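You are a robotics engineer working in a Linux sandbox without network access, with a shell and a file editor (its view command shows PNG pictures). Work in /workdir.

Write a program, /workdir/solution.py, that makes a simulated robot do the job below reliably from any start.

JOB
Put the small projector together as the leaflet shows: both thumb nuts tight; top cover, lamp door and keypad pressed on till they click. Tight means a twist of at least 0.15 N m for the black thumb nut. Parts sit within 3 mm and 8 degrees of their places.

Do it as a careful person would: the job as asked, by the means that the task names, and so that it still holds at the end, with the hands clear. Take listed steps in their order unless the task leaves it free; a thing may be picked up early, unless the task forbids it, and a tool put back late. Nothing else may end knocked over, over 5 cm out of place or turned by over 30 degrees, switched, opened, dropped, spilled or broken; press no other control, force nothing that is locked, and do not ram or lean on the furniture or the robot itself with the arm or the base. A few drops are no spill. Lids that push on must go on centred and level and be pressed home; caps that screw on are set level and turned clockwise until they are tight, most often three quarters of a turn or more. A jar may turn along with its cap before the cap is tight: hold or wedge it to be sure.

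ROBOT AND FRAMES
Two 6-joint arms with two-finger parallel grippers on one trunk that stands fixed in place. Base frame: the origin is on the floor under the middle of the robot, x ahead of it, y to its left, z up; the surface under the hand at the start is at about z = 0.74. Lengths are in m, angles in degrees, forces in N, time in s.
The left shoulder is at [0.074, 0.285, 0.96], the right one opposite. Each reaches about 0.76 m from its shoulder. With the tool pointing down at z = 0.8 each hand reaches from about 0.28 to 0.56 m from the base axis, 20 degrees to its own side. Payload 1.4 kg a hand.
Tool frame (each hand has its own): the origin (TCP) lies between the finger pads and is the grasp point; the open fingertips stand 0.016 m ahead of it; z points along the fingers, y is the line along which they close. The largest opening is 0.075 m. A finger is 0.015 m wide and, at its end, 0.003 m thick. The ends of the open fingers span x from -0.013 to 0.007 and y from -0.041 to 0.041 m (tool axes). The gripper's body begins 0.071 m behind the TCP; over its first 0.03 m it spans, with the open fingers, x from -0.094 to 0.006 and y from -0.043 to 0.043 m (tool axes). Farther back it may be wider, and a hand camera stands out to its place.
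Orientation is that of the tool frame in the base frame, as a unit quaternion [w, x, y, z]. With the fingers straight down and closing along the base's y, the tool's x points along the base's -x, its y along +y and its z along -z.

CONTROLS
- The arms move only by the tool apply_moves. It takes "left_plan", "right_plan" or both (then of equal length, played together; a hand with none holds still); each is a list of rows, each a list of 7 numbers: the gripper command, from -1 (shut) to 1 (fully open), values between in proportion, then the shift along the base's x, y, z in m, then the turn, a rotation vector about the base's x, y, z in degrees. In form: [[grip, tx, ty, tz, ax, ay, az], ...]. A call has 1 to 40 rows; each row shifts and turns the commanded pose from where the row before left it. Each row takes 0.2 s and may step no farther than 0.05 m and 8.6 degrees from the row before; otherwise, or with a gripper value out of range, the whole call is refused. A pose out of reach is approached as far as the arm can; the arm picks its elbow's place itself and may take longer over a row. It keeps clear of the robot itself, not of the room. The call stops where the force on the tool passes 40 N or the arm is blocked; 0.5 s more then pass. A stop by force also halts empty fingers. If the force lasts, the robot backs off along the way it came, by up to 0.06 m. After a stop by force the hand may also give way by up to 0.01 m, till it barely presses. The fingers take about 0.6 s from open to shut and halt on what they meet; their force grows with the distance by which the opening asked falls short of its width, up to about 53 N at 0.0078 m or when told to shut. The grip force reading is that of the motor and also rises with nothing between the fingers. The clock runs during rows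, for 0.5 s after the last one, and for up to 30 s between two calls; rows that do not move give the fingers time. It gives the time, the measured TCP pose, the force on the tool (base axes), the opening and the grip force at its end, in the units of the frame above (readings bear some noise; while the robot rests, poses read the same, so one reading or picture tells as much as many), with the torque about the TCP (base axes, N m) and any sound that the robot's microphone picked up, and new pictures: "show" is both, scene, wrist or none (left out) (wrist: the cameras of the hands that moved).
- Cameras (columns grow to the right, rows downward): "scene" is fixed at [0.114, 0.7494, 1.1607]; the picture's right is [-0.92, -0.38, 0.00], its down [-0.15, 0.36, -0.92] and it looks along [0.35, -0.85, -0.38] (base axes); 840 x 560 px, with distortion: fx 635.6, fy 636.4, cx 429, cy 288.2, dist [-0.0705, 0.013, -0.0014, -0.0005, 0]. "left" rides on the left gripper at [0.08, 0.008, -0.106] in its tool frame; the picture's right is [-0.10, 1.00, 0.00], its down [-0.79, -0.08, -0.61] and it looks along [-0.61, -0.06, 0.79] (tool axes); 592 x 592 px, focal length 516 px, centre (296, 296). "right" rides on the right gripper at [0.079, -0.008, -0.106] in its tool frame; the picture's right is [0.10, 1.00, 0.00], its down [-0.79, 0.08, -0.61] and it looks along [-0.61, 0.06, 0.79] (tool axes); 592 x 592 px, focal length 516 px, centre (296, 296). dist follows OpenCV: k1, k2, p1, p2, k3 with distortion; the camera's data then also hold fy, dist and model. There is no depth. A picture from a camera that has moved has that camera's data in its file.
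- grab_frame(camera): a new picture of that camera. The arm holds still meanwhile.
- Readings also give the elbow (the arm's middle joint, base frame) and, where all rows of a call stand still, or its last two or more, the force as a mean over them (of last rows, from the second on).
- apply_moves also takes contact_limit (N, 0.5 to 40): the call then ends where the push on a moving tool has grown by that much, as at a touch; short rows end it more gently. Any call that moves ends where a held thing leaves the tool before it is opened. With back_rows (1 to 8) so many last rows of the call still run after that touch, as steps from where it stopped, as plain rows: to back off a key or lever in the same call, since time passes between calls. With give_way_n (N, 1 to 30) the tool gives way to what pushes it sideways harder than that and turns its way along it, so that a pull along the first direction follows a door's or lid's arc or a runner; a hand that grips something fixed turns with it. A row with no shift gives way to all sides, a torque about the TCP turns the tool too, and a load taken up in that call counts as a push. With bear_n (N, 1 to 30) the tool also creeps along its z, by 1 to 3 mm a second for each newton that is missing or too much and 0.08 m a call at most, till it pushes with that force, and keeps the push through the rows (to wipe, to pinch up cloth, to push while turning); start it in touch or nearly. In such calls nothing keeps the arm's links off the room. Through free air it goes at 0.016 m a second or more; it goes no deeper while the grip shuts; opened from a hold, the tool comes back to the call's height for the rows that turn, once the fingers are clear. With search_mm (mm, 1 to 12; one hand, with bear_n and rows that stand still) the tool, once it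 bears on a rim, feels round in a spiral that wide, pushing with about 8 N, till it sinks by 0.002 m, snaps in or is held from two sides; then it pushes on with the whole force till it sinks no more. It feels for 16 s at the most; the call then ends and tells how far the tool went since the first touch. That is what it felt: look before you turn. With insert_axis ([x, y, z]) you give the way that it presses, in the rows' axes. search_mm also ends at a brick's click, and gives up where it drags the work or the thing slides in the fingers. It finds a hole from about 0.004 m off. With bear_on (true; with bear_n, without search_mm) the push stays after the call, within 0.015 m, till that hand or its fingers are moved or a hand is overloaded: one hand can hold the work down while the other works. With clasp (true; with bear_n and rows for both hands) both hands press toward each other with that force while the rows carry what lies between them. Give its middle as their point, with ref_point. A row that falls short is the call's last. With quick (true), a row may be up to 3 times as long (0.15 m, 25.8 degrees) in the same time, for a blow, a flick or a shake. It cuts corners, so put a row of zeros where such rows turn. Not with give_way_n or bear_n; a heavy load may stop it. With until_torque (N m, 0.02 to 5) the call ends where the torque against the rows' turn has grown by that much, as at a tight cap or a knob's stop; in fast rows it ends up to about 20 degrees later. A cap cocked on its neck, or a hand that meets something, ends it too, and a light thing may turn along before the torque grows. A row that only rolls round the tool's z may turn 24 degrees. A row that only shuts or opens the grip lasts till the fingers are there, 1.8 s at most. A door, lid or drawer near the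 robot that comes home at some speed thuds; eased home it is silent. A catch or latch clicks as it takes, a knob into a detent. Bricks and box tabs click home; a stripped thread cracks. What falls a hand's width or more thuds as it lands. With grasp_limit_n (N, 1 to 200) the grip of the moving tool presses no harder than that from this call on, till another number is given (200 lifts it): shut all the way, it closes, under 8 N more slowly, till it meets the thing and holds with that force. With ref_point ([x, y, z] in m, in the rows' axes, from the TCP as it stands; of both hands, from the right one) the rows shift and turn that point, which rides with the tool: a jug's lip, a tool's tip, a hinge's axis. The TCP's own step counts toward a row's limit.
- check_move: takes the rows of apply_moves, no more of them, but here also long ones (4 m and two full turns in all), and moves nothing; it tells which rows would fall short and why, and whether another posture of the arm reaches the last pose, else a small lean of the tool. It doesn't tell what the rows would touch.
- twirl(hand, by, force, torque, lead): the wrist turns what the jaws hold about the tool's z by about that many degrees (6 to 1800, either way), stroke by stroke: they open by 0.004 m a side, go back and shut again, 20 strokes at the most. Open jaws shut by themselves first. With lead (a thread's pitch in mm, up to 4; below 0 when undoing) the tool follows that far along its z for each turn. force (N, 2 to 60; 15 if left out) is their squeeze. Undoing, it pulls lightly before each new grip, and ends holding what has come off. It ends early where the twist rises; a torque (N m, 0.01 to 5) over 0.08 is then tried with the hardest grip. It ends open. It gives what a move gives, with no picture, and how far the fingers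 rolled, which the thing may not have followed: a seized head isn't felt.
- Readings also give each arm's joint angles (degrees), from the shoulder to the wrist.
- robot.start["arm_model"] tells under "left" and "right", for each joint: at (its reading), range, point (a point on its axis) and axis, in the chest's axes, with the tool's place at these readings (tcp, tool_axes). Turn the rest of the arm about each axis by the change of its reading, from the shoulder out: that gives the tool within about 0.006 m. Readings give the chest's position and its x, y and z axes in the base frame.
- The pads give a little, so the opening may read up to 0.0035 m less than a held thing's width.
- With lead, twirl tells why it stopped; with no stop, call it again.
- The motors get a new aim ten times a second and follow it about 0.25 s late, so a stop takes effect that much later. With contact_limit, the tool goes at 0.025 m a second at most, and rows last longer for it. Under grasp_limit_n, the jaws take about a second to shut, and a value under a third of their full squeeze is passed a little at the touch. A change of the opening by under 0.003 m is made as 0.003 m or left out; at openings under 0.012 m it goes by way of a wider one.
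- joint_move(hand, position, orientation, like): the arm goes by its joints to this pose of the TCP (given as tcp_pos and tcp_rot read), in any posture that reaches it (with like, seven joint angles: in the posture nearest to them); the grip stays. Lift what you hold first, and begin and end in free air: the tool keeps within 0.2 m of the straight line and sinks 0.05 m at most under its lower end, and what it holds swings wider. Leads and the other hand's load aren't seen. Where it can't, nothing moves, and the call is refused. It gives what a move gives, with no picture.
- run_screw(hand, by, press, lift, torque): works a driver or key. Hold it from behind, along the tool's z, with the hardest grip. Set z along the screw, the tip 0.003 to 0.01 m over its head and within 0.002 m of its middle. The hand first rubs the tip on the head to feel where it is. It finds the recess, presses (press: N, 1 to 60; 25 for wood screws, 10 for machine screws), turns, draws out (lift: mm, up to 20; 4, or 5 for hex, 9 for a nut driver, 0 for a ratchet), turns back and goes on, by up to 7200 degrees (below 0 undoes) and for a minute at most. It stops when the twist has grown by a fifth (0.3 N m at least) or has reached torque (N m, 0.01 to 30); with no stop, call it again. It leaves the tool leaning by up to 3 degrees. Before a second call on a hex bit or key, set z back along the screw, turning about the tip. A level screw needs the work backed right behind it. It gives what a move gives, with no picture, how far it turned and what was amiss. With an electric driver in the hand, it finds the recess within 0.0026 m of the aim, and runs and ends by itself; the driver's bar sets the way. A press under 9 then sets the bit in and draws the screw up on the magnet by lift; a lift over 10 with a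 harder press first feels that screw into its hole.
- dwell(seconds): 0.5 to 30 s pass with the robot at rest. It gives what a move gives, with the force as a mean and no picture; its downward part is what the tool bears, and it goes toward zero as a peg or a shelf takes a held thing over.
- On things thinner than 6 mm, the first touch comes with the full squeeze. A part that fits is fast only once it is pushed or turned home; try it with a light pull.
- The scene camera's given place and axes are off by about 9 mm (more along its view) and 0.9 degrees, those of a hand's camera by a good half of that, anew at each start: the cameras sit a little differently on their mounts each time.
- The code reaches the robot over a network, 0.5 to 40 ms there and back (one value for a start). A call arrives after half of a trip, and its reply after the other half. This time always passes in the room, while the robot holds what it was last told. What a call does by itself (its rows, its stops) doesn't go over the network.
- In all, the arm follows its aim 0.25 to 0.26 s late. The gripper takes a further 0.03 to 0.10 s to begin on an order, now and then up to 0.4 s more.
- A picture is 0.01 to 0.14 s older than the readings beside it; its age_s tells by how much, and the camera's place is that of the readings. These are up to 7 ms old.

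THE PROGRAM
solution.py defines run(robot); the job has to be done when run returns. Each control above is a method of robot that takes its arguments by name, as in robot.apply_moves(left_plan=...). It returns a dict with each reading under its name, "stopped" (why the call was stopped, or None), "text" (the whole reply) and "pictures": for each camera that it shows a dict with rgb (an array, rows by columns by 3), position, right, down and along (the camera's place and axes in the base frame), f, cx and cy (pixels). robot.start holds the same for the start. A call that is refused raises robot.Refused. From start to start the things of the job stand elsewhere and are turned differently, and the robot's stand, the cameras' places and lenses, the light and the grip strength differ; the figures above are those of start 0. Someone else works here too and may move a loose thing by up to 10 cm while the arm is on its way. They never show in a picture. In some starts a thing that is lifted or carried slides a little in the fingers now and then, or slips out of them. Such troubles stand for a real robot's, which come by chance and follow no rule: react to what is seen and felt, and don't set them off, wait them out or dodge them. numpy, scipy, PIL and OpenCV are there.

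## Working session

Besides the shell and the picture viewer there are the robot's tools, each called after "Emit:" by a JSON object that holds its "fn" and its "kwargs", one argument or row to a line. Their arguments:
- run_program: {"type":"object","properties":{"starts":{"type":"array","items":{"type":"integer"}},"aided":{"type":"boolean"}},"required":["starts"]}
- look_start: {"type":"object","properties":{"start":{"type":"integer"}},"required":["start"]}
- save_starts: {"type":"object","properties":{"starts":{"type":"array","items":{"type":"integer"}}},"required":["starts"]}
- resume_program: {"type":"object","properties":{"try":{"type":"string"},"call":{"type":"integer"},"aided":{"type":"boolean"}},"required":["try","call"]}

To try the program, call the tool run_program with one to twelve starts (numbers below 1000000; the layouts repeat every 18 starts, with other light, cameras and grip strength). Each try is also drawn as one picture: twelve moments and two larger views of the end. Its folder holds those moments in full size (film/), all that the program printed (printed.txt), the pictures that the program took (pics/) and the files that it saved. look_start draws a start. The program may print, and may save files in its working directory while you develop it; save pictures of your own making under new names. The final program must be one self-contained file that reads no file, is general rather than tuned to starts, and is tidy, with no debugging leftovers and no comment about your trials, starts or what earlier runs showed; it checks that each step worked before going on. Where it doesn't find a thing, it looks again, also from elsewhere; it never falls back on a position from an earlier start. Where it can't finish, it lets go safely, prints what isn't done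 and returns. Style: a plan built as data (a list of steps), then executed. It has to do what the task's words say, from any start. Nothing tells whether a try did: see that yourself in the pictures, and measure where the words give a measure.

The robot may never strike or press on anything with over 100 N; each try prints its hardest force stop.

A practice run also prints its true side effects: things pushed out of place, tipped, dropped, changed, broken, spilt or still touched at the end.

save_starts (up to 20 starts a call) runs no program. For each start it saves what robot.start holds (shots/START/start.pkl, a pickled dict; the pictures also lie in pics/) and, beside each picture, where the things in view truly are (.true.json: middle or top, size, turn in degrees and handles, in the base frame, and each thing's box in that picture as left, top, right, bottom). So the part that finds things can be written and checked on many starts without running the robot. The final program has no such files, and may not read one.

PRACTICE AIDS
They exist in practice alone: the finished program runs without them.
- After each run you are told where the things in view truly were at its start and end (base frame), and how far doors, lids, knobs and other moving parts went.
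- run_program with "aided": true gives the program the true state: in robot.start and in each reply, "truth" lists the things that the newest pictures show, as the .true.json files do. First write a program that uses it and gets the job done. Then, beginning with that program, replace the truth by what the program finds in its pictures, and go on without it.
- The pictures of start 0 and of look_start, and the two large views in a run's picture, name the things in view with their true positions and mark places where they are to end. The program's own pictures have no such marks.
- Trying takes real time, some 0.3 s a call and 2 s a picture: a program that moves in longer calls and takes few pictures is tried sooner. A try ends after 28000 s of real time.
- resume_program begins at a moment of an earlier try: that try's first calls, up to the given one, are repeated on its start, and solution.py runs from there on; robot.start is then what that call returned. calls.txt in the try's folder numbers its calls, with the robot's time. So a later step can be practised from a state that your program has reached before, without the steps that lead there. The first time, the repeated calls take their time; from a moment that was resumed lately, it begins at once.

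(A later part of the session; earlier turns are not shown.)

```bash
cd /workdir && cat src/h_plan.py
```

```text
# ------------------------------------------------- choosing grips and routes

# x, y and the height of the fingertips on the part, direction of closing, width (mm), and a cost
GRIPS = {
    "wheel": [(0, 0, 30, 0, 44, 0), (0, 0, 30, 90, 8, 0.8)],
    "optics": [(0, y, 20, 0, 56, cost) for y, cost in ((-6, 0), (4, 0.5), (15, 2), (-16, 1))] + [(0, 9.3, 35.5, 90, 24, 1.5)],
    "fan": [(0, 0, 34, 0, 50, 0), (0, 0, 34, 90, 15, 0.8), (-17, 0, 34, 90, 15, 2)],
    "lamp": [(0, 0, 36.5, 0, 8, 0.2), (0, 0, 21, 90, 46, 0), (0, 0, 21, 0, 46, 0.3),
             (0, -16, 24, 0, 46, 2), (16, 0, 24, 90, 46, 2)],
    "ballast": [(0, 0, 22, 0, 56, 0), (0, 0, 20, 90, 12, 0.5)],
    "blower": [(x, 0, 6.5, 90, 46, (x / 12) ** 2) for x in (-9, 0, 9, 16)],
    "mains": [(0, 0, 9, 90, 26, 0), (0, 0, 16.5, 0, 27.4, 5), (0, -9, 14, 0, 21.6, 3)],
    "filter": [(0, 0, 27, 0, 50, 0), (0, 0, 28, 90, 10, 0.8)],
    "speaker": [(0, 0, 17, 0, 36, 0), (0, 0, 17, 90, 12, 0.8)],
    "spacer": [(0, 0, 14, 0, 12, 0)],
    "video": [(0, 0, 6, 90, 23.4, 0), (0, 0, 6, 0, 24, 0.5)],
    "nut": [(0, 0, 10, 0, 22.4, 0)],
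    "keypad": [(0, 0, 6.8, 90, 31, 0), (0, 0, 6.8, 0, 49, 0.3)],
    "door": [(0, 0, 10.2, 90, 6.8, 0), (0, 0, 10.2, 0, 30.4, 0.5)],
    "cover": [(30, 61.5, 33, 90, 27, 0), (-46, -66.5, 33, 90, 17, 0.5), (-88.5, -34, 33, 0, 33, 1), (78.5, 35, 33, 0, 53, 1)],
    "case": [(x, s * 73.5, 13, 90, 3, abs(x) / 80) for x in (-75, -40, -10, 20, 75) for s in BOTH if (x, s) != (20, -1)]
            + [(s * 103.5, y, 13, 0, 3, 1) for y in (-50, 6) for s in BOTH],
}
PEGS = {"mains": [(27, 11, 11, angle, 13.4, 3) for angle in range(30, 200, 15)]}
TILTS = (-20, -10, 0, 10, 18, 25, 32, 38, 44, 50, 56, 62)
FINGERTIP = np.array([0.0, 0.0, 0.016])
FINGER_END = np.mgrid[-5:8:2, 0:1, 2:17:2].reshape(3, -1).T / 1000
TIGHT_ROOM = 0.0025
HOP = 3.0
YAWS = np.arange(0, 360, 15)


class Grip:
    """The tool's pose in a part's frame, the width between the fingers, a cost, and how the hand stands before it shuts."""

    def __init__(self, G, width, cost=0.0, approach=None):
        self.G, self.width, self.cost, self.approach = G, width, cost, approach or self

    def opening(self, room):
        return float(np.clip(self.width + 2 * room, 0.0125, FULL_OPENING))

    def clearance(self, relief, T):
        return relief.clearance(carry(T @ self.G, gripper_points(self.opening(TIGHT_ROOM))))

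    def roomiest(self, relief, T):
        """The opening that leaves the fingers most room between the part and whatever stands behind them."""
        openings = np.array([self.opening(room) for room in (0.0018, TIGHT_ROOM, 0.0035, 0.0045, 0.0065)])
        spare = np.array([relief.clearance(carry(T @ self.G, gripper_points(opening))) for opening in openings])
        return float(openings[spare == spare.max()].mean() if spare.any() else openings[1])

    def bite(self, relief, opening):
        """The share of a finger's end that would be inside the part if the fingers were only so far apart."""
        pads = [carry(self.G, FINGER_END + (0, side * opening / 2, 0)) for side in BOTH]
        return min(np.mean(pad[:, 2] < relief.layers[0][relief.cells(pad)]) for pad in pads)


def upright_grip(spot, yaw, tilt, width, cost):
    R = tool_turn(yaw, tilt)
    tip = np.asarray(spot, float) + (0, 0, 6 * abs(np.sin(np.radians(tilt))))
    tip[:2] += rz(yaw)[:2, 0] * 5 * np.sin(np.radians(tilt))
    return Grip(pose(tip / 1000 - R @ FINGERTIP, R), width / 1000, cost)


def grip_ways(kind, table=GRIPS):
    """Spot, yaw, width and cost of the grips on an upright part, but for those that its symmetry repeats."""
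    ways = (90, -90) if KINDS[kind].symmetry == 1 else (90,)
    return [(np.array([x, y, z], float), angle + way, width, cost) for x, y, z, angle, width, cost in table.get(kind, ()) for way in ways]


@functools.cache
def own_relief(kind):
    return Relief([(KINDS[kind].shape, np.eye(4))], ground=0.0)


@functools.cache
def grips_of(kind):
    grips = [upright_grip(spot, yaw, tilt, width, cost) for spot, yaw, width, cost in grip_ways(kind) for tilt in TILTS]
    return [grip for grip in grips if grip.clearance(own_relief(kind), np.eye(4))]


def askew(kind, grip, angle):
    """The grip with a hand that comes at the part from an angle; None if that would not take hold."""
    own, pivot = own_relief(kind), flat(*carry(grip.G, FINGERTIP * 0.6))
    G = pivot @ flat(0, 0, 0, angle) @ inv(pivot) @ grip.G
    wider = (Grip(G, width) for width in np.arange(grip.width, 0.069, 0.002))
    approach = next((way for way in wider if way.clearance(own, np.eye(4)) > 1), grip)
    if approach.width > grip.width + 0.001 and approach.bite(own, grip.width * 0.8) > 0.2:
        return Grip(grip.G, grip.width, grip.cost + 1 + abs(angle) / 10, approach)


@functools.cache
def far_grips(kind):
    """Grips for a long reach or a tight spot: high on the part and, where it has flat sides, short and askew."""
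    own, grips, flat_sides = own_relief(kind), [], KINDS[kind].symmetry != ROUND and kind not in LARGE
    ways = [(*way, flat_sides) for way in grip_ways(kind)] + [(*way, False) for way in grip_ways(kind, PEGS)]
    for (spot, yaw, width, cost, sided), tilt in itertools.product(ways, (0, 15, 28, 37, *range(44, 69, 2))):
        for short in range(0, 1 + 15 * sided, 5):
            higher = (upright_grip(spot - rz(yaw)[:, 0] * short + (0, 0, lift), yaw, tilt, width, cost + 0.5 + short / 7 + lift / 4)
                      for lift in range(13))
            grip = next((grip for grip in higher if grip.clearance(own, np.eye(4)) > 1), None)
            if grip and grip.bite(own, grip.width - 0.003) > 0.28:
                grips += [grip] + [askew(kind, grip, angle) for angle in (-27, -20, -10, 10, 20, 27) if sided]
    return [grip for grip in grips if grip]


def lying_grips(kind, rest):
    """Grips on a part that lies on its side; with those that come steeply from its top it can be stood up."""
    up, top, corners, grips = rest[2, :3], np.array([0.0, 0, 1]), KINDS[kind].shape.solids[0].corners, []
    across, middle = np.cross(up, top) / length(up[:2]), corners.mean(0)
    top = np.cross(across, up)
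    ways = [(across, top, tilt) for tilt in (-40, -20, 0, 20, 34, 40, 45, 50, 56)] + [(top, across, tilt) for tilt in (-40, -20, 0, 20, 40)]
    for closing, behind, tilt in ways:
        z = -np.cos(np.radians(tilt)) * up - np.sin(np.radians(tilt)) * behind
        tip = middle + (0, 0, 0.2 * np.ptp(corners[:, 2]) * (behind is top and tilt > 30))
        height = max(carry(rest, middle)[2] - 0.005, 0.0017) + 0.007 * abs(z @ behind)
        tip += up * (height - carry(rest, tip)[2])
        for way in BOTH:
            R = np.c_[np.cross(way * closing, z), way * closing, z]
            grips.append(Grip(pose(tip - R @ FINGERTIP, R), float(np.ptp(corners @ closing))))
    return grips


def copies(kind, T):
    """The poses in which a part looks as it does at T."""
    count = KINDS[kind].symmetry
    return np.array([T @ flat(0, 0, 0, 360 * k / count) for k in range(count)])


def strain(arm, T):
    """Costs for how awkward true tool poses are for the arm; infinite where they are out of reach."""
    x = arm.eye.numbers
    read = T @ inv(arm.eye.mount @ twisted(np.eye(4), x[12:18]) @ arm.eye.fingers)
    true = posture_of(arm.side, read)
    read[..., :3, 3] -= x[7:10] / 1000
    posture = posture_of(arm.side, read)
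    spares = [LONGEST - np.hypot(way[1], np.maximum(-way[2], way[2] + 0.05)) for way in (posture, true)]
    spare = np.minimum(*spares)
    q = np.moveaxis(joints_at(arm.side, posture), 0, -1) - x[:6]
    room = np.minimum(q - JOINT_LOW, JOINT_HIGH - q).min(-1)
    camera = T[..., 0, :3] @ CAMERA_SPOT + T[..., 0, 3]
    cost = (2 * np.maximum(0, 1 - spare / 0.04) ** 2 + np.maximum(0, 4 - spare / 0.0027) + np.maximum(0, 1 - room / 15)
            + np.maximum(0, 0.26 - posture[1]) / 0.05 + (np.maximum(0, np.abs(posture[4]) - 20) / 25) ** 2)
    return np.where((spares[0] > 0) & (spare > -0.005) & (room > 3) & (camera > 0.228) & (posture[1] > 0.16), cost, np.inf)


def tilt_of(T):
    """How far tool poses are tilted toward their camera's side."""
    return -np.degrees(np.arcsin(np.clip(T[..., 2, 0], -1, 1)))


def bench_cost(arm, T):
    return strain(arm, T) + (tilt_of(T) / 55) ** 2


def seat_cost(arm, kind, T):
    """Costs for tool poses that put a part into its place; a nut needs an upright hand that can turn."""
    cost = strain(arm, T) + ((tilt_of(T) + 3) / (13 if kind == "cover" else 17)) ** 2
    if kind != "nut":
        return cost
    stroke = np.max([strain(arm, T @ flat(0, 0, 0, angle)) for angle in (-50, 50)], 0)
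    return np.where(np.abs(tilt_of(T)) < 2.5, cost + stroke, np.inf)


def swing_of(arm, T):
    """The angles between which the hand can roll about its own axis from a pose."""
    angles = np.arange(-240, 241, 5)
    blocked = strain(arm, T @ np.array([flat(0, 0, 0, angle) for angle in angles])) > 3.5
    return angles[blocked & (angles <= 0)].max(initial=-240) + 15, angles[blocked & (angles >= 0)].min(initial=240) - 15


def cheapest(bounds, extra, most=400):
    """The index at which bounds plus a costly extra is least, and that sum."""
    best, least = None, np.inf
    order = np.argsort(bounds, axis=None)[:most]
    for index in zip(*np.unravel_index(order, bounds.shape)):
        if bounds[index] >= least:
            break
        value = bounds[index] + extra(*index)
        if value < least:
            best, least = index, value
    return best, least


def spots_for(kind, room, bench, rest=np.eye(4), step=0.024):
    """Poses on the bench in a stance, by places and yaws, and how far each keeps from what is in the way."""
    every = round(step / bench.CELL)
    places = bench.points[::every, ::every][room[::every, ::every] > 0.004]
    places = places[np.min([np.hypot(*(places - shoulder(side)[:2]).T) for side in SIDES.values()], 0) < 0.62]
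    poses = np.array([[flat(0, 0, BENCH, yaw) for yaw in YAWS]] * len(places)).reshape(-1, len(YAWS), 4, 4)
    poses[..., :2, 3] = places[:, None]
    foot = np.unique(carry(rest, box_points(KINDS[kind].shape, 0.012))[:, :2].round(5), axis=0)
    turned = np.array([foot @ rz(yaw)[:2, :2].T for yaw in YAWS])
    return poses @ rest, np.array([room[bench.cells(turned + place)].min(1) for place in places]).reshape(-1, len(YAWS))


def grip_options(job, kind, T, relief, far=False, shunned=()):
    """The cost, the arm, the grip and the part's pose as that grip sees it, for each way to take a part at T."""
    lying, options = lean_of(T) > 45, []
    starts = T[None] if lying else copies(kind, T)
    grips = lying_grips(kind, stance_of(kind, T)) if lying else far_grips(kind) if far else grips_of(kind)
    for arm, grip in itertools.product(job.arms.values(), grips):
        tools = starts @ grip.approach.G
        repeats = sum((np.abs(tools - tool).max((1, 2)) < 0.1) * 2.5 for tool in shunned)
        index, cost = cheapest(bench_cost(arm, tools) + grip.cost + repeats,
                               lambda k: SQUEEZE_COST[grip.approach.clearance(relief, starts[k])])
        if index:
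            options.append((cost, arm, grip, starts[index]))
    return sorted(options, key=lambda option: option[0])


def grip_cost(job, kind, T, relief, far=False):
    return min((option[0] for option in grip_options(job, kind, T, relief, far)), default=np.inf)


class Route:
    """The ways of a thing to its goals: straight, or by way of free spots where it is gripped anew."""

    def __init__(self, job, thing, goals, final, reserved=()):
        """With reserved, a scene that is yet to come about, the thing is only to be moved out of its way."""
        self.job, self.thing, self.goals, self.final = job, thing, goals, final
        scene = scene_of(t for t in job.world.known(thing) if not t.rides_with(thing))
        self.scene, self.relief, self.spots_only = scene + list(reserved), Relief(scene), bool(reserved)
        self.around_goal, self.later = (Relief(reserved), Relief(self.scene)) if reserved else (self.relief, self.relief)
        self.hands = [(arm, grip) for arm in job.arms.values() for grip in grips_of(thing.sort)]
        self.lying, self.rest = lean_of(thing.T) > 45, stance_of(thing.sort, thing.T)
        self.spots = self.beds = None

    def to_goal(self, arm, grip):
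        """The best goal for a thing held so, and its cost."""
        index, cost = cheapest(self.final(arm, self.goals @ grip.G),
                               lambda k: SQUEEZE_COST[grip.clearance(self.around_goal, self.goals[k])], 40)
        return index and self.goals[index], cost

    def free_spots(self, rest):
        """Poses on the bench in a stance, and costs for how crowded they are."""
        bench, topple = self.job.bench, 0.025 * (self.thing.sort in SLIM)
        poses, margins = spots_for(self.thing.sort, np.minimum(bench.room(self.scene), bench.room() - topple), bench, rest)
        roomy = margins.max(1) > 0.016
        return poses[roomy], np.where(margins > 0.016, 1.5 * np.maximum(0, 1 - margins / 0.05) ** 2, np.inf)[roomy]

    def study_spots(self):
        """For each free spot, the cost of going on from there with each hand and grip."""
        self.spots, crowding = self.free_spots(np.eye(4))
        count = self.thing.kind.symmetry
        costs = np.stack([bench_cost(arm, self.spots @ grip.G) for arm, grip in self.hands], -1)
        gripping = np.array([grip.cost for _, grip in self.hands])
        ahead = np.array([self.to_goal(*hand)[1] for hand in self.hands])
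        for _ in range(2):
            self.onward = (costs + gripping + ahead).reshape(len(costs), count, len(YAWS) // count, len(self.hands))
            remaining = np.tile(self.onward.min((1, 3)), count) + crowding + HOP
            ahead = np.minimum(ahead, (costs + remaining[..., None]).min((0, 1), initial=np.inf))
        self.remaining = remaining + 1.5 * self.thing.hops

    def to_stand(self, arm, grip):
        """The best free spot on which to stand a thing held so, and the cost of the whole way from there."""
        if self.spots is None:
            self.study_spots()

        def squeezes(place, yaw):
            onward = self.onward[place, :, yaw % self.onward.shape[2]]
            turned = self.spots[place, yaw % self.onward.shape[2]::self.onward.shape[2]]
            cost = SQUEEZE_COST[grip.clearance(self.relief, self.spots[place, yaw])]
            if np.isfinite(cost):
                cost += cheapest(onward, lambda k, m: SQUEEZE_COST[self.hands[m][1].clearance(self.later, turned[k])], 12)[1]
            return cost - onward.min()

        index, cost = cheapest(bench_cost(arm, self.spots @ grip.G) + self.remaining, squeezes, 80)
        return index and self.spots[index], cost

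    def study_beds(self):
        """For each free spot, the cost of standing the thing up with each hand and grip after it has been laid there."""
        self.beds, crowding = self.free_spots(self.rest)
        hands = [(arm, grip, self.to_stand(arm, grip)[1]) for arm in self.job.arms.values()
                 for grip in lying_grips(self.thing.sort, self.rest) if grip.G[2, 2] < -0.5]
        self.risers = [grip for _, grip, _ in hands]
        self.rising = np.stack([bench_cost(arm, self.beds @ grip.G) + cost + crowding + HOP for arm, grip, cost in hands], -1)
        self.rising[..., [not grip.clearance(Relief([]), raised(self.rest, BENCH)) for grip in self.risers]] = np.inf

    def to_bed(self, arm, grip):
        """The best free spot on which to lay a lying thing held so, and the cost of the whole way from there."""
        if self.beds is None:
            self.study_beds()

        def squeezes(*index):
            again = cheapest(self.rising[index], lambda k: SQUEEZE_COST[self.risers[k].clearance(self.relief, self.beds[index])], 6)[1]
            return SQUEEZE_COST[grip.clearance(self.relief, self.beds[index])] + again - self.rising[index].min()

        index, cost = cheapest(bench_cost(arm, self.beds @ grip.G) + self.rising.min(-1), squeezes, 100)
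        return index and self.beds[index], cost

    def to_spot(self, arm, grip):
        spot, cost = self.to_stand(arm, grip)
        return self.to_bed(arm, grip) if spot is None and self.lying else (spot, cost)

    def destination(self, arm, grip):
        """Where a thing held so should go next, whether that is a goal, and the cost."""
        goal, straight = (None, np.inf) if self.spots_only else self.to_goal(arm, grip)
        spot, roundabout = (None, np.inf) if straight < HOP + 1 else self.to_spot(arm, grip)
        return (goal, True, straight) if straight <= roundabout else (spot, False, roundabout)

    def first_grip(self, shunned=()):
        """The arm and grip with which to take the thing, its pose as that grip sees it, and the cost."""
        best = None, None, None, np.inf
        for far in (False, True):
            options = grip_options(self.job, self.thing.sort, self.thing.T, self.relief, far, shunned)
            for spots, (cost, arm, grip, start) in itertools.product((True,) if self.spots_only else (False, True), options):
                if cost + HOP * spots < best[3]:
                    total = cost + (self.to_spot if spots else self.to_goal)(arm, grip)[1]
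                    best = (arm, grip, start, total) if total < best[3] else best
            if best[3] < 8 or self.lying:
                break
        return best


def hooks(job, thing, shift, relief):
    """Costs, arms and poses in a thing's frame with which the shut fingertips can draw it by a shift."""
    own, hand = Relief([(thing.shape, thing.T)], BENCH + 0.003), gripper_points(0.0)
    ahead, aside = -shift / length(shift), np.cross(shift, (0, 0, 1)) / length(shift)
    tips = [thing.middle + (ahead * a + aside * b) / 1000 for a in range(-9, 46, 3) for b in range(-15, 16, 5)]
    ways = ([(tilt, 0, yaw) for tilt in (0, 25) for yaw in (-60, -25, 0, 25, 60)]
            + [(tilt, roll, 0) for tilt in (40, 50, 56, 60, 63, 66) for roll in (-90, 0, 90)])

    def resting(T):
        ends = carry(T, hand[hand[:, 2] > -0.03])
        return raised(T, np.max(own.layers[0][own.cells(ends)] - ends[:, 2]))

    for arm, (tilt, roll, yaw) in itertools.product(job.arms.values(), ways):
        out = thing.middle - shoulder(arm.side)
        R = tool_turn(np.degrees(np.arctan2(out[1], out[0])) + yaw, tilt) @ rz(roll)
        tools = np.array([resting(pose(tip - R @ FINGERTIP, R)) for tip in tips])
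        drawn = flat(*shift) @ tools
        for T, end, tip, cost in zip(tools, drawn, tips, np.maximum(bench_cost(arm, tools), bench_cost(arm, drawn))):
            hook = (resting(shifted(T, -0.012 * ahead)) - T)[2, 3] if np.isfinite(cost) else 0
            if hook > 0.0008 and all(relief.clearance(carry(P, hand)) for P in (T, end)):
                yield cost + 0.02 / min(hook, 0.008) + 60 * length(tip - thing.middle), arm, inv(thing.T) @ T


def best_rake(job, thing):
    """The arm, its pose in a thing's frame, and the shift by which to draw the thing out of a crowd or into reach."""
    scene = scene_of(t for t in job.world.known(thing) if not t.rides_with(thing))
    relief, room, foot = Relief(scene), job.bench.room(scene), carry(thing.T, box_points(thing.shape, 0.012))

    def drawback(shift):
        margin = min(room[job.bench.cells(foot + shift * share)].min() for share in (0.5, 1))
        far = min(length((thing.middle + shift - shoulder(side))[:2]) for side in SIDES.values())
        return np.inf if margin < 0.004 else (0.02 / min(margin, 0.02) + max(0.0, far - 0.6) / 0.004
                                              + min(20, grip_cost(job, thing.sort, shifted(thing.T, shift), relief)))

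    shifts = [(drawback(shift), shift) for shift in (rz(angle)[:, 0] * far for angle in YAWS for far in (0.02, 0.035))]
    for cost, shift in sorted(shifts, key=lambda option: option[0])[:12]:
        best = min(hooks(job, thing, shift, relief), key=lambda option: option[0], default=None) if np.isfinite(cost) else None
        if best:
            return *best[1:], shift
    raise Trouble(f"no grip reaches the {thing.kind.title}")


def seated_scene(T, before):
    """The case at T with all that goes into it before the named part."""
    names = list(SEATS)[:list(SEATS).index(before)]
    return [(KINDS["case"].shape, T)] + [(KINDS[name.split()[0]].shape, T @ SEATS[name].in_case) for name in names]


def work_costs(job, places):
    """For poses of the case, the summed cost of fitting all parts that are still loose."""
    total = np.zeros(len(places))
    loose = [job.world[name] for name in SEATS if not job.world[name].fitted]
    for thing in sorted(loose, key=lambda thing: thing.sort != "nut"):
        relief, alive = Relief(seated_scene(np.eye(4), thing.name), ground=0.0), np.isfinite(total)
        seats = copies(thing.sort, SEATS[thing.name].in_case)[::3 if thing.kind.symmetry == ROUND else 1]
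        least = np.full(alive.sum(), np.inf)
        for grip in grips_of(thing.sort):
            if not -15 < tilt_of(grip.G) < (1 if thing.sort == "nut" else 35):
                continue
            at_hand = thing.known and lean_of(thing.T) < 45
            fetch = {arm: min(HOP + 1.5, bench_cost(arm, copies(thing.sort, thing.T) @ grip.G).min() if at_hand else np.inf)
                     for arm in job.arms.values()}
            for seat in seats:
                squeeze = SQUEEZE_COST[grip.clearance(relief, seat)] + grip.cost
                for arm in fetch if np.isfinite(squeeze) else ():
                    least = np.minimum(least, seat_cost(arm, thing.sort, places[alive] @ (seat @ grip.G)) + squeeze + fetch[arm])
        total[alive] += np.minimum(least, 25)
        total[total > total.min() + 60] = np.inf
    return total


def in_the_way(thing, places, margin=0.02):
    """Whether a thing stands where the case would at each of these poses."""
    rim = np.unique(box_points(thing.shape, 0.03)[:, :2], axis=0)
    rim = carry(thing.T, np.c_[rim, np.full(len(rim), thing.kind.middle[2])])
    local = (rim[:, :2] - places[..., None, :2, 3]) @ places[..., :2, :2]
    return np.any(np.all(np.abs(local) < KINDS["case"].size[:2] / 2 + margin, -1), -1)


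def hemmed_in(job, thing, T):
    """Whether the case at T, with all that goes into it first, would keep the hands from a part that they can take now."""
    if thing.hops > 1 or length(thing.middle - T[:3, 3]) > 0.3:
        return False
    others, gone = job.world.known(thing), ["case", *itertools.takewhile(lambda name: name != thing.name, SEATS)]
    scenes = seated_scene(T, thing.name) + scene_of(t for t in others if t.name not in gone), scene_of(others)
    costs = (min(grip_cost(job, thing.sort, thing.T, relief, far) for far in (False, True)) for relief in map(Relief, scenes))
    return grip_cost(job, thing.sort, thing.T, Relief(scenes[0])) > 6 and next(costs) > next(costs) + 4


def best_case_place(job):
    """Where the case should stand for the work: its present pose, if moving it is not worth the trouble."""
    world, case = job.world, job.world["case"]
    others = [t for t in world.known(case) if t.parent is not case]
    fixed = [t for t in others if t.sort in ("holder", "cover", "leaflet")]
    places, margins = spots_for("case", job.bench.room(scene_of(fixed)), job.bench, step=0.02)
    places, margins = places[margins > 0.018], margins[margins > 0.018]
    moving = np.min([bench_cost(arm, case.T @ grip.G) + bench_cost(arm, places @ grip.G) + grip.cost
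                     for arm in job.arms.values() for grip in grips_of("case")
                     if np.isfinite(strain(arm, case.T @ grip.G))] + [np.full(len(places), np.inf)], 0)
    moving += HOP * (1 + case.hops) + np.maximum(0, 1 - margins / 0.04) * 2
    moving += sum(in_the_way(thing, places) * (HOP + 1) for thing in others if thing not in fixed)
    places, moving = places[np.isfinite(moving)], moving[np.isfinite(moving)]
    if case.parent is None:
        places, moving = np.concatenate([case.T[None], places]), np.r_[0, moving]
    return places[np.argmin(moving + work_costs(job, places))]


class Lookouts:
    """Tool poses high over the bench, their costs, and how well each shows each place on the bench."""

    def __init__(self, arm, view, places):
        poses = np.array([pose((x, y, z), tool_turn(np.degrees(np.arctan2(y - 0.3 * arm.side, x - 0.06)) + by, tilt))
                          for x in np.arange(0.28, 0.64, 0.07) for y in np.arange(-0.15, 0.56, 0.07) * arm.side
                          for z in (0.92, 1.0) for by in range(-90, 91, 30) for tilt in (-20, -5, 10, 25)])
        costs = strain(arm, poses)
        self.poses, self.costs, self.places = poses[costs < 2.5], costs[costs < 2.5], places
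        self.view, self.to_camera = view.without_colours(), inv(arm.eye.fingers)
        self.blind = cv2.dilate(np.pad(view.hidden, 1, constant_values=1).astype(np.uint8), disc(30))[1:-1, 1:-1]
        self.shown = np.array([self.shown_from(T) for T in self.poses], np.float32)

    def shown_from(self, T):
        camera = T @ self.to_camera
        column, row = np.clip(self.view.pixels(carry(inv(camera), self.places)), 0, np.array(self.view.size) - 1).astype(int).T
        sight = self.places - camera[:3, 3]
        distance = np.linalg.norm(sight, axis=1)
        return ((1 - self.blind[row, column]) * np.clip((0.65 - distance) / 0.2, 0, 1)
                * np.clip((-sight[:, 2] / distance - 0.42) / 0.25, 0, 1))

    def best(self, T, interest, puzzling, costs):
        """The index of the lookout that shows the most for the way to it from T, and that gain.

        Puzzling things, of which it is not known which way they face, should be seen from that side."""
        gains = self.shown @ interest
        for thing in puzzling:
            sight = thing.middle - (self.poses @ self.to_camera)[:, :3, 3]
            side = np.abs(sight @ thing.T[:3, 1]) / np.linalg.norm(sight, axis=1)
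            gains += 40 * side ** 2 * self.shown[:, np.linalg.norm(self.places - thing.middle, axis=1).argmin()]
        way = np.linalg.norm(self.poses[:, :3, 3] - T[:3, 3], axis=1) + 0.2 * np.linalg.norm(self.poses[:, :3, 0] - T[:3, 0], axis=1)
        gains /= 1 + 0.1 * costs + 0.5 * way
        return gains.argmax(), gains.max()
```

```bash
cd /workdir && cat src/j_job.py
```

```text
# ---------------------------------------------------------------- the job

SQUEEZE = {"case": 50, "cover": 50, "keypad": 45, "door": 45}
ON_BENCH = np.array([1, 1, 0.2, 0.2, 0.2, 1])
TAKEN = np.array([1.2, 0.5, 1.2, 0.6, 0.8, 0.6])
LET_GO = np.array([1.2, 1.2, 2, 2, 2, 1.5])
IDLE, STIFF, TIGHT, PITCH = 0.08, 0.1, 0.18, 0.0008
OFFSETS = [rz(137.5 * k)[:, 0] * 0.00055 * max(0, k - 1) ** 0.5 for k in range(22)]
PEEKS = [(0.05, 0, 0), (0.075, 0, 0), (0.1, 0, 0), (0.13, 0, 0), (0.16, 0, 0), (0.1, 0, 0.04)]
CLICKING = ("cover", "keypad", "door")
SEATED = np.array([0.3, 0.3, 0.3, 0.3, 0.3, 0.6])


class Job(Scout):
    """What the robot can do with the things on its bench."""

    def __init__(self, robot):
        super().__init__(robot)
        self.shunned, self.case_goal = [], None

    # ---- handling

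    def pick(self, arm, thing, grip, start):
        """Takes a thing, whose pose the grip sees as start, and lifts it."""
        self.use(arm)
        self.world.put_turned(thing, min(copies(thing.sort, thing.T), key=lambda T: gap_between(T, start)[1]))
        way = grip.approach
        goal = lambda: thing.T @ way.G
        arm.grip = FULL_OPENING
        arm.travel(arm.above(goal(), FULL_OPENING, 0.016))
        self.world.loosen(thing, ON_BENCH * (1, 1, 0, 0, 0, 1))
        if not self.see(arm, thing):
            self.shunned.append(goal())
            raise Lost(thing)
        if not way.clearance(arm.relief(thing), thing.T) or not np.isfinite(strain(arm, goal())):
            raise Trouble(f"no room to grip the {thing.kind.title}")
        arm.grip = way.roomiest(arm.relief(), thing.T)
        reach = carry(thing.T, thing.shape.corners)[:, 2].max() - carry(goal(), FINGERTIP)[2]
        arm.settle(raised(goal(), min(reach, 0.016) + 0.008), 1.0, 4)
        arm.descend(goal())
        miss = arm.miss(goal())[:3]
        if miss[2] < -2.2 and length(miss) > 4 and len(self.shunned) < 4:
            self.shunned.append(goal())
            raise Trouble(f"the fingers do not get down round the {thing.kind.title}")
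        arm.set_grip(0.0, grasp_limit_n=SQUEEZE.get(thing.sort, 30))
        width, leeway = arm.opening + 0.0008, min(0.004, grip.width * 0.6)
        if not grip.width - leeway < width < way.width + leeway:
            self.shunned.append(goal())
            raise Lost(thing)
        hold = grip if way is grip else Grip(blend(grip.G, way.G, np.clip((width - grip.width) / (way.width - grip.width), 0, 1)), width)
        moved = inv(arm.T) @ goal()
        between = pose((moved[0, 3], 0, moved[2, 3]), ry(turn_of(moved)[1]))
        self.world.put(thing, arm.T @ between @ inv(hold.G), TAKEN * (1 if way is grip else (3, 3, 3, 8, 2, 8)), arm.eye)
        arm.held, arm.hold, thing.fitted = thing, hold, False
        arm.go(arm.above(arm.T, spare=0.012), pace=0.4)

    def check_hold(self, arm):
        if arm.opening < 0.0012:
            raise Lost(arm.held)

    def holding(self, thing):
        return next((arm for arm in self.arms.values() if arm.held is thing), None)

    def let_go(self, arm, T, spreads, host=None):
        """Opens as far as there is room, rises, and looks at the thing, which is taken to be at T."""
        thing, grip = arm.held, Grip(inv(arm.held.local), arm.opening + 0.0005)
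        arm.set_grip(grip.roomiest(Relief(arm.surroundings() + [(thing.shape, T)]), T))
        self.world.put(thing, T, spreads, host)
        arm.held = None
        self.withdraw(arm)
        return self.see(arm, thing)

    def withdraw(self, arm):
        """Straight up out of the work, and only then wide open; what hangs on the backs of the fingers is set back."""
        low, narrow = arm.T, arm.opening
        for _ in range(3):
            arm.go(arm.above(low, FULL_OPENING, 0.012), pace=0.4)
            arm.set_grip(FULL_OPENING)
            if arm.opening > FULL_OPENING - 0.005:
                return
            arm.go(low, pace=0.2)
            narrow = max(0.0, min(narrow, arm.opening) - 0.0032)
            arm.set_grip(narrow)
        raise Trouble("the fingers do not come free")

    def set_down(self, arm, T):
        thing = arm.held
        goal = lambda height: raised(T, height) @ inv(thing.local)
        arm.travel(arm.above(goal(0), spare=0.02))
        self.check_hold(arm)
        self.see(arm)
        arm.settle(goal(0.012), 3.0, 3)
        arm.descend(goal(-0.0005), 0.1)
        if arm.miss(goal(0))[2] < -6:
            self.bench.block(self.bench.covered([(thing.shape, T)]))
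            raise Trouble(f"the {thing.kind.title} does not come down to the bench")
        thing.hops += 1
        if not self.let_go(arm, at_rest(thing.sort, thing.T), ON_BENCH * (2, 2, 1, 1, 1, 2)):
            raise Lost(thing)

    def put_away(self, arm):
        """Sets what an arm holds on a free spot nearby."""
        thing = arm.held
        self.use(arm)
        room = self.bench.room(scene_of(self.world.known(thing)))
        spots, margins = spots_for(thing.sort, room, self.bench, stance_of(thing.sort, thing.T))
        costs = bench_cost(arm, spots @ inv(thing.local)) + 5 * np.linalg.norm(spots[..., :3, 3] - arm.T[:3, 3], axis=-1)
        costs += np.where(margins > 0.008, 0.05 / np.maximum(margins, 0.008), np.inf)
        grip, relief = Grip(inv(thing.local), arm.opening), arm.relief()
        index, _ = cheapest(costs, lambda *index: SQUEEZE_COST[grip.clearance(relief, raised(spots[index], 0.006))], 3000)
        if index is None:
            raise Trouble(f"there is no room for the {thing.kind.title}")
        self.set_down(arm, spots[index])

    def rake(self, thing):
        """Draws a thing that no grip reaches to a better place, with the shut fingertips hooked over it."""
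        arm, G, shift = best_rake(self, thing)
        self.use(arm)
        arm.grip = FULL_OPENING
        arm.travel(arm.above(thing.T @ G, FULL_OPENING))
        if not self.see(arm, thing):
            raise Lost(thing)
        T, arm.grip = thing.T @ G, 0.0
        arm.settle(raised(T, 0.01), 2.0, 2)
        self.world.loosen(thing, ON_BENCH * (3, 3, 0, 0, 0, 8))
        arm.move([arm.aim_for(shifted(T, shift * share), push) for share, push in ((0, 0), (0, 4), (1, 4), (1, 0))], pace=0.08)
        thing.local = shifted(thing.T, (arm.T - T)[:3, 3] * (1, 1, 0))
        self.withdraw(arm)
        if not self.see(arm, thing):
            raise Lost(thing)

    def lower(self, arm, at):
        """Lets the held part down till it bears lightly on whatever is under it."""
        seat = SEATS[arm.held.name]
        arm.move([arm.aim_for(at(seat.entry - 0.002)), arm.aim_for(at(max(seat.depth, seat.entry - 0.005)), 3)], pace=0.08)

    def lift_off(self, arm, at, look=True):
        arm.go(raised(arm.T, 0.006 + max(0.0, (at(SEATS[arm.held.name].entry) - arm.T)[2, 3])), pace=0.1)
        self.check_hold(arm)
        if look:
            self.see(arm)

    def feel_rim(self, arm, goal, S):
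        """Sets the held part on the rim beside its place; returns the height that the arm reads there."""
        thing, seat = arm.held, SEATS[arm.held.name]
        beside = lambda height: goal(height) @ flat(0, 0.0045, 0)
        arm.settle(beside(seat.entry + 0.005), 1.0, 2)
        self.lower(arm, beside)
        level = arm.read[2, 3]
        self.world.touches(thing, self.world[seat.host], raised(S, seat.entry - 0.0007), 4.5)
        self.lift_off(arm, goal)
        return level

    def feel_in(self, arm, goal, rim):
        """Lowers the held part onto the rim that guides it, which is felt or only seen; tells whether it went past."""
        self.lower(arm, goal)
        sunk = (goal(SEATS[arm.held.name].entry) - arm.T)[2, 3] > 0.0032 if rim is None else rim - arm.read[2, 3] > 0.0016
        return sunk and length((goal(0) - arm.T)[:2, 3]) < 0.0045

    def seek(self, arm, goal, S):
        """Tries spot after spot round its place till the held part sinks in; returns the way down there."""
        thing, world = arm.held, self.world
        seat, host = SEATS[thing.name], world[SEATS[thing.name].host]
        rim = self.feel_rim(arm, goal, S) if seat.shallow else None
        arm.heard = ""
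        for k, offset in enumerate(OFFSETS):
            aside = lambda height: shifted(goal(height), offset)
            arm.settle(aside(seat.entry + 0.003), *((0.6, 2) if k else (0.4, 5)))
            if self.feel_in(arm, aside, rim):
                return aside
            if thing.sort == "cover":
                world.loosen(host, NUDGED)
                return aside
            if k % 6 == 0:
                world.flex(arm.eye, 1.5)
                world.loosen(world["case"], ON_BENCH * (1, 1, 0, 0, 0, 0.5))
                self.see(arm, thing, host)
                world.touches(thing, host, raised(S, seat.entry), 2.5)
            self.lift_off(arm, goal, k % 3 == 0)
        raise Trouble(f"the {thing.kind.title} does not go in")

    def peeks(self, arm, T):
        """Poses beside T from which the camera sees edges of the case that run both ways, past the held cover."""
        view, case, cover = copy.copy(self.view), self.world["case"], arm.held
        block, parts = Shape([box(105, 75, (0, COVER_HEIGHT), WHITE)]), scene_of(t for t in self.world.known() if t.parent is case)

        def worth(P):
            view.camera, view.fingers = P @ inv(arm.eye.fingers), [(view.mask, P)]
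            seen = Outline(view, case.shape, case.T, parts + [(block, P @ cover.local)]).by_direction().min()
            return min(seen, 25) - 90 * gap_between(P, T)[0] - 30 * any(gap_between(P, Q)[0] < 0.02 for Q in self.shunned)

        beside = [arm.above(shifted(T, rz(angle) @ shift)) for angle in range(0, 360, 30) for shift in PEEKS]
        room = self.bench.room()
        beside = [P for P in beside if strain(arm, P) < 4 and room[self.bench.cells((P @ cover.local)[:3, 3])] > 0.04]
        return sorted([T] + beside, key=worth, reverse=True)[:3]

    def line_up(self, arm, S):
        """Brings the held part over its place; returns the tool's pose as a function of the part's height."""
        thing = arm.held
        seat = SEATS[thing.name]
        host, case = self.world[seat.host], self.world["case"]
        goal = lambda height: raised(host.T @ S, height) @ inv(thing.local)
        over = lambda: arm.above(goal(seat.entry), spare=0.014)
        for T in self.peeks(arm, over()) if thing.sort == "cover" else [over()]:
            arm.travel(T)
            self.check_hold(arm)
            self.world.loosen(case, ON_BENCH * (0.5, 0.5, 0, 0, 0, 0.3))
            if self.see(arm, host):
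                break
            self.shunned.append(T)
        else:
            raise Lost(case)
        if thing.sort == "cover":
            arm.travel(over())
            arm.settle(over(), 1.5, 3)
            self.see(arm)
        arm.settle(goal(seat.entry + 0.006), 0.9, 3)
        self.see(arm)
        return goal

    def insert(self, arm, S):
        """Puts the held part into its place, which is S on its host, and lets go."""
        thing, world = arm.held, self.world
        seat = SEATS[thing.name]
        host, goal = world[seat.host], self.line_up(arm, S)
        aside = self.seek(arm, goal, S)
        if not seat.shallow and thing.sort != "cover":
            arm.move([arm.aim_for(aside(seat.depth), 3)], pace=0.1)
        if thing.sort == "nut":
            G = inv(thing.local)
            at = lambda angle: raised(host.T @ S @ flat(0, 0, 0, -angle), seat.depth) @ G
            S = S @ flat(0, 0, 0, -self.stroke(arm, at, swing_of(arm, at(0))[1], [IDLE])[0])
            goal = lambda height: raised(host.T @ S, height) @ G
        arm.go(goal(max(seat.depth, (arm.T - goal(0))[2, 3])))
        world.loosen(world["case"], ON_BENCH * (1, 1, 0, 0, 0, 0.5))
        if not self.let_go(arm, host.T @ raised(S, seat.depth * seat.shallow), LET_GO * (1 + (thing.sort == "cover")), host):
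            raise Lost(thing)
        thing.fast = thing.sort in CLICKING and arm.clicked
        self.check_seat(thing)

    def stroke(self, arm, at, span, idle, stiff=0):
        """Turns a nut clockwise till it gets stiff, bearing down so that the case stays put.

        One that has been stiff is gripped harder and felt in short steps, as the fingers may ride over its knurl.
        Tells how far it went and by how much the twist was above the idle ones, to which it adds."""
        arm.set_grip(0.0, grasp_limit_n=min(46, 26 + 4 * max(1, stiff)))
        effort = 0.0
        for first, last in itertools.pairwise(np.linspace(0, min(span, 50), 5) if stiff else np.linspace(0, span, int(span / 75) + 2)):
            if abs(arm.opening - 0.0215) > 0.003:
                raise Trouble("the fingers lost the thumb nut")
            stopped = arm.play([arm.aim_for(at(angle), 6) for angle in np.linspace(first, last, int((last - first) / 13) + 2)[1:]], pace=2)
            effort = max(effort, (STIFF + TIGHT) / 2 if stopped else arm.torque - np.median(idle))
            if stopped or effort > (TIGHT if stiff else STIFF):
                break
            idle += [arm.torque] * (not stiff)
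        return wrap(yaw_of(at(0) @ inv(arm.T)) - 120) + 120, effort

    def check_seat(self, thing):
        """Notes and tells whether a part is seen in its place; one that is yet to be pressed home need only be near it."""
        world, seat = self.world, SEATS[thing.name]
        host, middle = world[seat.host], flat(*thing.kind.middle)
        local, leeway = inv(host.T) @ thing.T, 2 if thing.sort == "cover" else 1.5 if thing.sort in CLICKING else 1
        S = min(copies(thing.sort, seat.S), key=lambda S: gap_between(local, S)[1])
        rest = raised(S, np.clip((local - S)[2, 3], 0, seat.depth * seat.shallow))
        off = twist(local @ middle, rest @ middle)
        thing.fitted = thing.fast or (length(off[:2]) < 2 * leeway and -5 < off[2] < 0.5 + 2 * leeway ** 2 and length(off[3:5]) < 3 + leeway
                                      and (abs(off[5]) < 4 or thing.kind.symmetry == ROUND))
        if thing.fitted and thing.sort not in CLICKING:
            world.put(thing, host.T @ rest, SEATED, host)
            world["case"].facing = 2.0
            world["case"].shape = Shape(case_solids(min(12, sum(t.fitted for t in world.known()))))
        elif thing.fitted and thing.parent is None:
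            world.put(thing, thing.T, LET_GO, host)
        return thing.fitted

    def recover(self, lost=None):
        """After trouble: rises with what is held, or lets go of what is not, so that the work can go on."""
        arm = self.working
        if arm is not None and arm.held is not None and (arm.opening < 0.0012 or arm.grip > 0):
            lost, arm.held = arm.held, None
            lost.fallen = True
        if lost is not None:
            lost.forget()
        if arm is None:
            return
        if arm.held is not None:
            arm.draw_back()
            return
        if arm.grip == 0:
            arm.set_grip(max(0.0125, arm.opening + 2 * TIGHT_ROOM))
        self.withdraw(arm)

    # ---- the steps of the plan

    def hop(self, thing, goals, final, reserved=()):
        """Takes a thing up and sets it on a free spot, or holds it for a goal; returns the arm and that goal."""
        for arm in self.arms.values():
            if arm.held not in (None, thing):
                self.put_away(arm)
        self.find(thing)
        arm = self.holding(thing)
        if arm is None:
            route = Route(self, thing, goals(), final, reserved)
            arm, grip, start, cost = route.first_grip(self.shunned)
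            if arm is None or cost > 22 and thing.parent is None and thing.sort not in LARGE and thing.hops < 2:
                thing.hops += 0.5
                self.rake(thing)
                return None, None
            T = route.destination(arm, grip)[0]
            if thing.sort in LARGE and T is not None and T[2, 3] < BENCH + 0.001:
                self.check_spot(thing, T)
            self.pick(arm, thing, grip, start)
        self.use(arm)
        self.check_hold(arm)
        self.see(arm)
        distance, angle = gap_between(arm.hold.G, inv(thing.local))
        grip = arm.hold if distance < 0.003 + 0.004 * (thing.sort in LARGE) and angle < 5 else Grip(inv(thing.local), arm.hold.width)
        T, is_goal, _ = Route(self, thing, goals(), final, reserved).destination(arm, grip)
        if T is None:
            self.put_away(arm)
        elif not is_goal:
            self.set_down(arm, T)
        return arm, T if is_goal else None

    def place_case(self):
        """One move toward a place of the case where the hands can work in it; tells whether it is there."""
        case = self.world["case"]
        self.find(case)
        if self.case_goal is None:
            self.case_goal = best_case_place(self)
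        T = self.case_goal
        stays = np.all(np.less(gap_between(T, case.T), (0.005, 3)))
        for thing in self.world.known(case):
            if thing.name in SEATS and thing.sort != "cover" and (
                    self.holding(thing) or not stays and in_the_way(thing, T, 0.015) or hemmed_in(self, thing, T)):
                self.hop(thing, lambda: copies(thing.sort, T @ SEATS[thing.name].in_case),
                         lambda arm, tools: seat_cost(arm, thing.sort, tools), seated_scene(T, thing.name))
                return False
        if stays and not self.holding(case):
            return True
        self.case_goal = None
        arm, goal = self.hop(case, lambda: T[None], bench_cost)
        if goal is None:
            self.case_goal = T
        else:
            self.set_down(arm, goal)
        return False

    def fit(self, name):
        """One move of a part toward its place; tells whether it is there."""
        thing, seat = self.world[name], SEATS[name]
        host = self.world[seat.host]
        self.find(self.world["case"])
        self.find(thing)
        if thing.parent is None and self.check_seat(thing):
            return True
        arm, goal = self.hop(thing, lambda: copies(thing.sort, host.T @ seat.S),
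                             lambda arm, tools: seat_cost(arm, thing.sort, tools))
        if goal is not None:
            self.insert(arm, min(copies(thing.sort, seat.S), key=lambda S: gap_between(host.T @ S, goal)[1]))
        return thing.fitted

    def press(self, name):
        """Presses a part home with the shut fingertips; tells whether it has clicked."""
        thing, seat = self.world[name], SEATS[name]
        if not (thing.fitted and thing.known or self.fit(name)):
            return False
        grips = [upright_grip((0, 0, thing.shape.high[2] * 1000), yaw, tilt, 0, 0) for yaw in YAWS for tilt in (0, 10, 20, 30)]
        _, arm, G = min(((strain(arm, thing.T @ grip.G) + (tilt_of(grip.G) / 15) ** 2 + 0.5 * (arm is not self.working), arm, grip.G)
                         for arm in self.arms.values() for grip in grips), key=lambda option: option[0])
        self.use(arm)
        arm.travel(arm.above(thing.T @ G, spare=0.03))
        if not self.see(arm, thing):
            raise Lost(thing if self.see(arm, thing.parent) else self.world["case"])
        arm.grip = 0.0
        arm.settle(raised(thing.T @ G, 0.008), 1.5, 2)
        arm.heard = "snap" * thing.fast
        arm.push(thing.T @ G)
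        self.withdraw(arm)
        thing.fitted = thing.fast = arm.clicked
        self.world.loosen(self.world["case"], ON_BENCH * (1.5, 1.5, 0, 0, 0, 1))
        if thing.fast:
            self.world.put(thing, thing.parent.T @ seat.S, SEATED, thing.parent)
        else:
            self.world.loosen(thing, LET_GO)
        self.see(arm, thing)
        return thing.fast

    def tighten(self, name):
        """Runs a thumb nut down its stud, stroke by stroke, and tightens it; tells whether it is tight."""
        nut, case, seat = self.world[name], self.world["case"], SEATS[name]
        if not (nut.fitted and case.known or self.fit(name)):
            return False
        G, options = upright_grip(GRIPS["nut"][0][:3], 0, 0, 0, 0).G, []
        for arm in self.arms.values():
            for S in copies("nut", seat.S)[::2]:
                first, last = swing_of(arm, case.T @ S @ G)
                options.append((last - first + 40 * (arm is self.working), arm, S @ flat(0, 0, 0, -first), last - first))
        _, arm, S, span = max(options, key=lambda option: option[0])
        if span < 30:
            raise Trouble("no hand can turn at the stud")
        at = lambda angle: raised(case.T @ S @ flat(0, 0, 0, -angle), (nut.local - S)[2, 3]) @ G
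        self.use(arm)
        arm.grip, idle, stiff = 0.04, [IDLE], 0
        arm.travel(arm.above(at(0)))
        if not self.see(arm, nut):
            raise Lost(nut if self.see(arm, case) else case)
        for _ in range(int(3400 / span) + 10):
            self.world.loosen(case, ON_BENCH * (1.5, 1.5, 0, 0, 0, 1))
            if not self.see(arm, case):
                raise Lost(case)
            arm.settle(at(0), 1.8, 3)
            angle, effort = self.stroke(arm, at, span, idle, stiff)
            stiff = stiff + 1 if effort > STIFF else 0
            nut.fast = stiff > 1 and effort > TIGHT
            nut.local[2, 3] = max(seat.S[2, 3], nut.local[2, 3] - PITCH * angle / 360 - nut.fast)
            arm.move([arm.aim_for(at(angle)), 0.04])
            if nut.fast:
                self.withdraw(arm)
                return True
            arm.move([arm.aim_for(raised(at(back), 0.003)) for back in np.linspace(angle, 0, int(angle / 22) + 2)], pace=3)
        raise Trouble("the thumb nut does not get tight")

    def stand_clear(self):
        """Sets down whatever is still held and takes both hands away from the work."""
        for arm in self.arms.values():
            if arm.held is not None:
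                self.put_away(arm)
        if self.working is not None:
            self.park(self.working)
        return True
```

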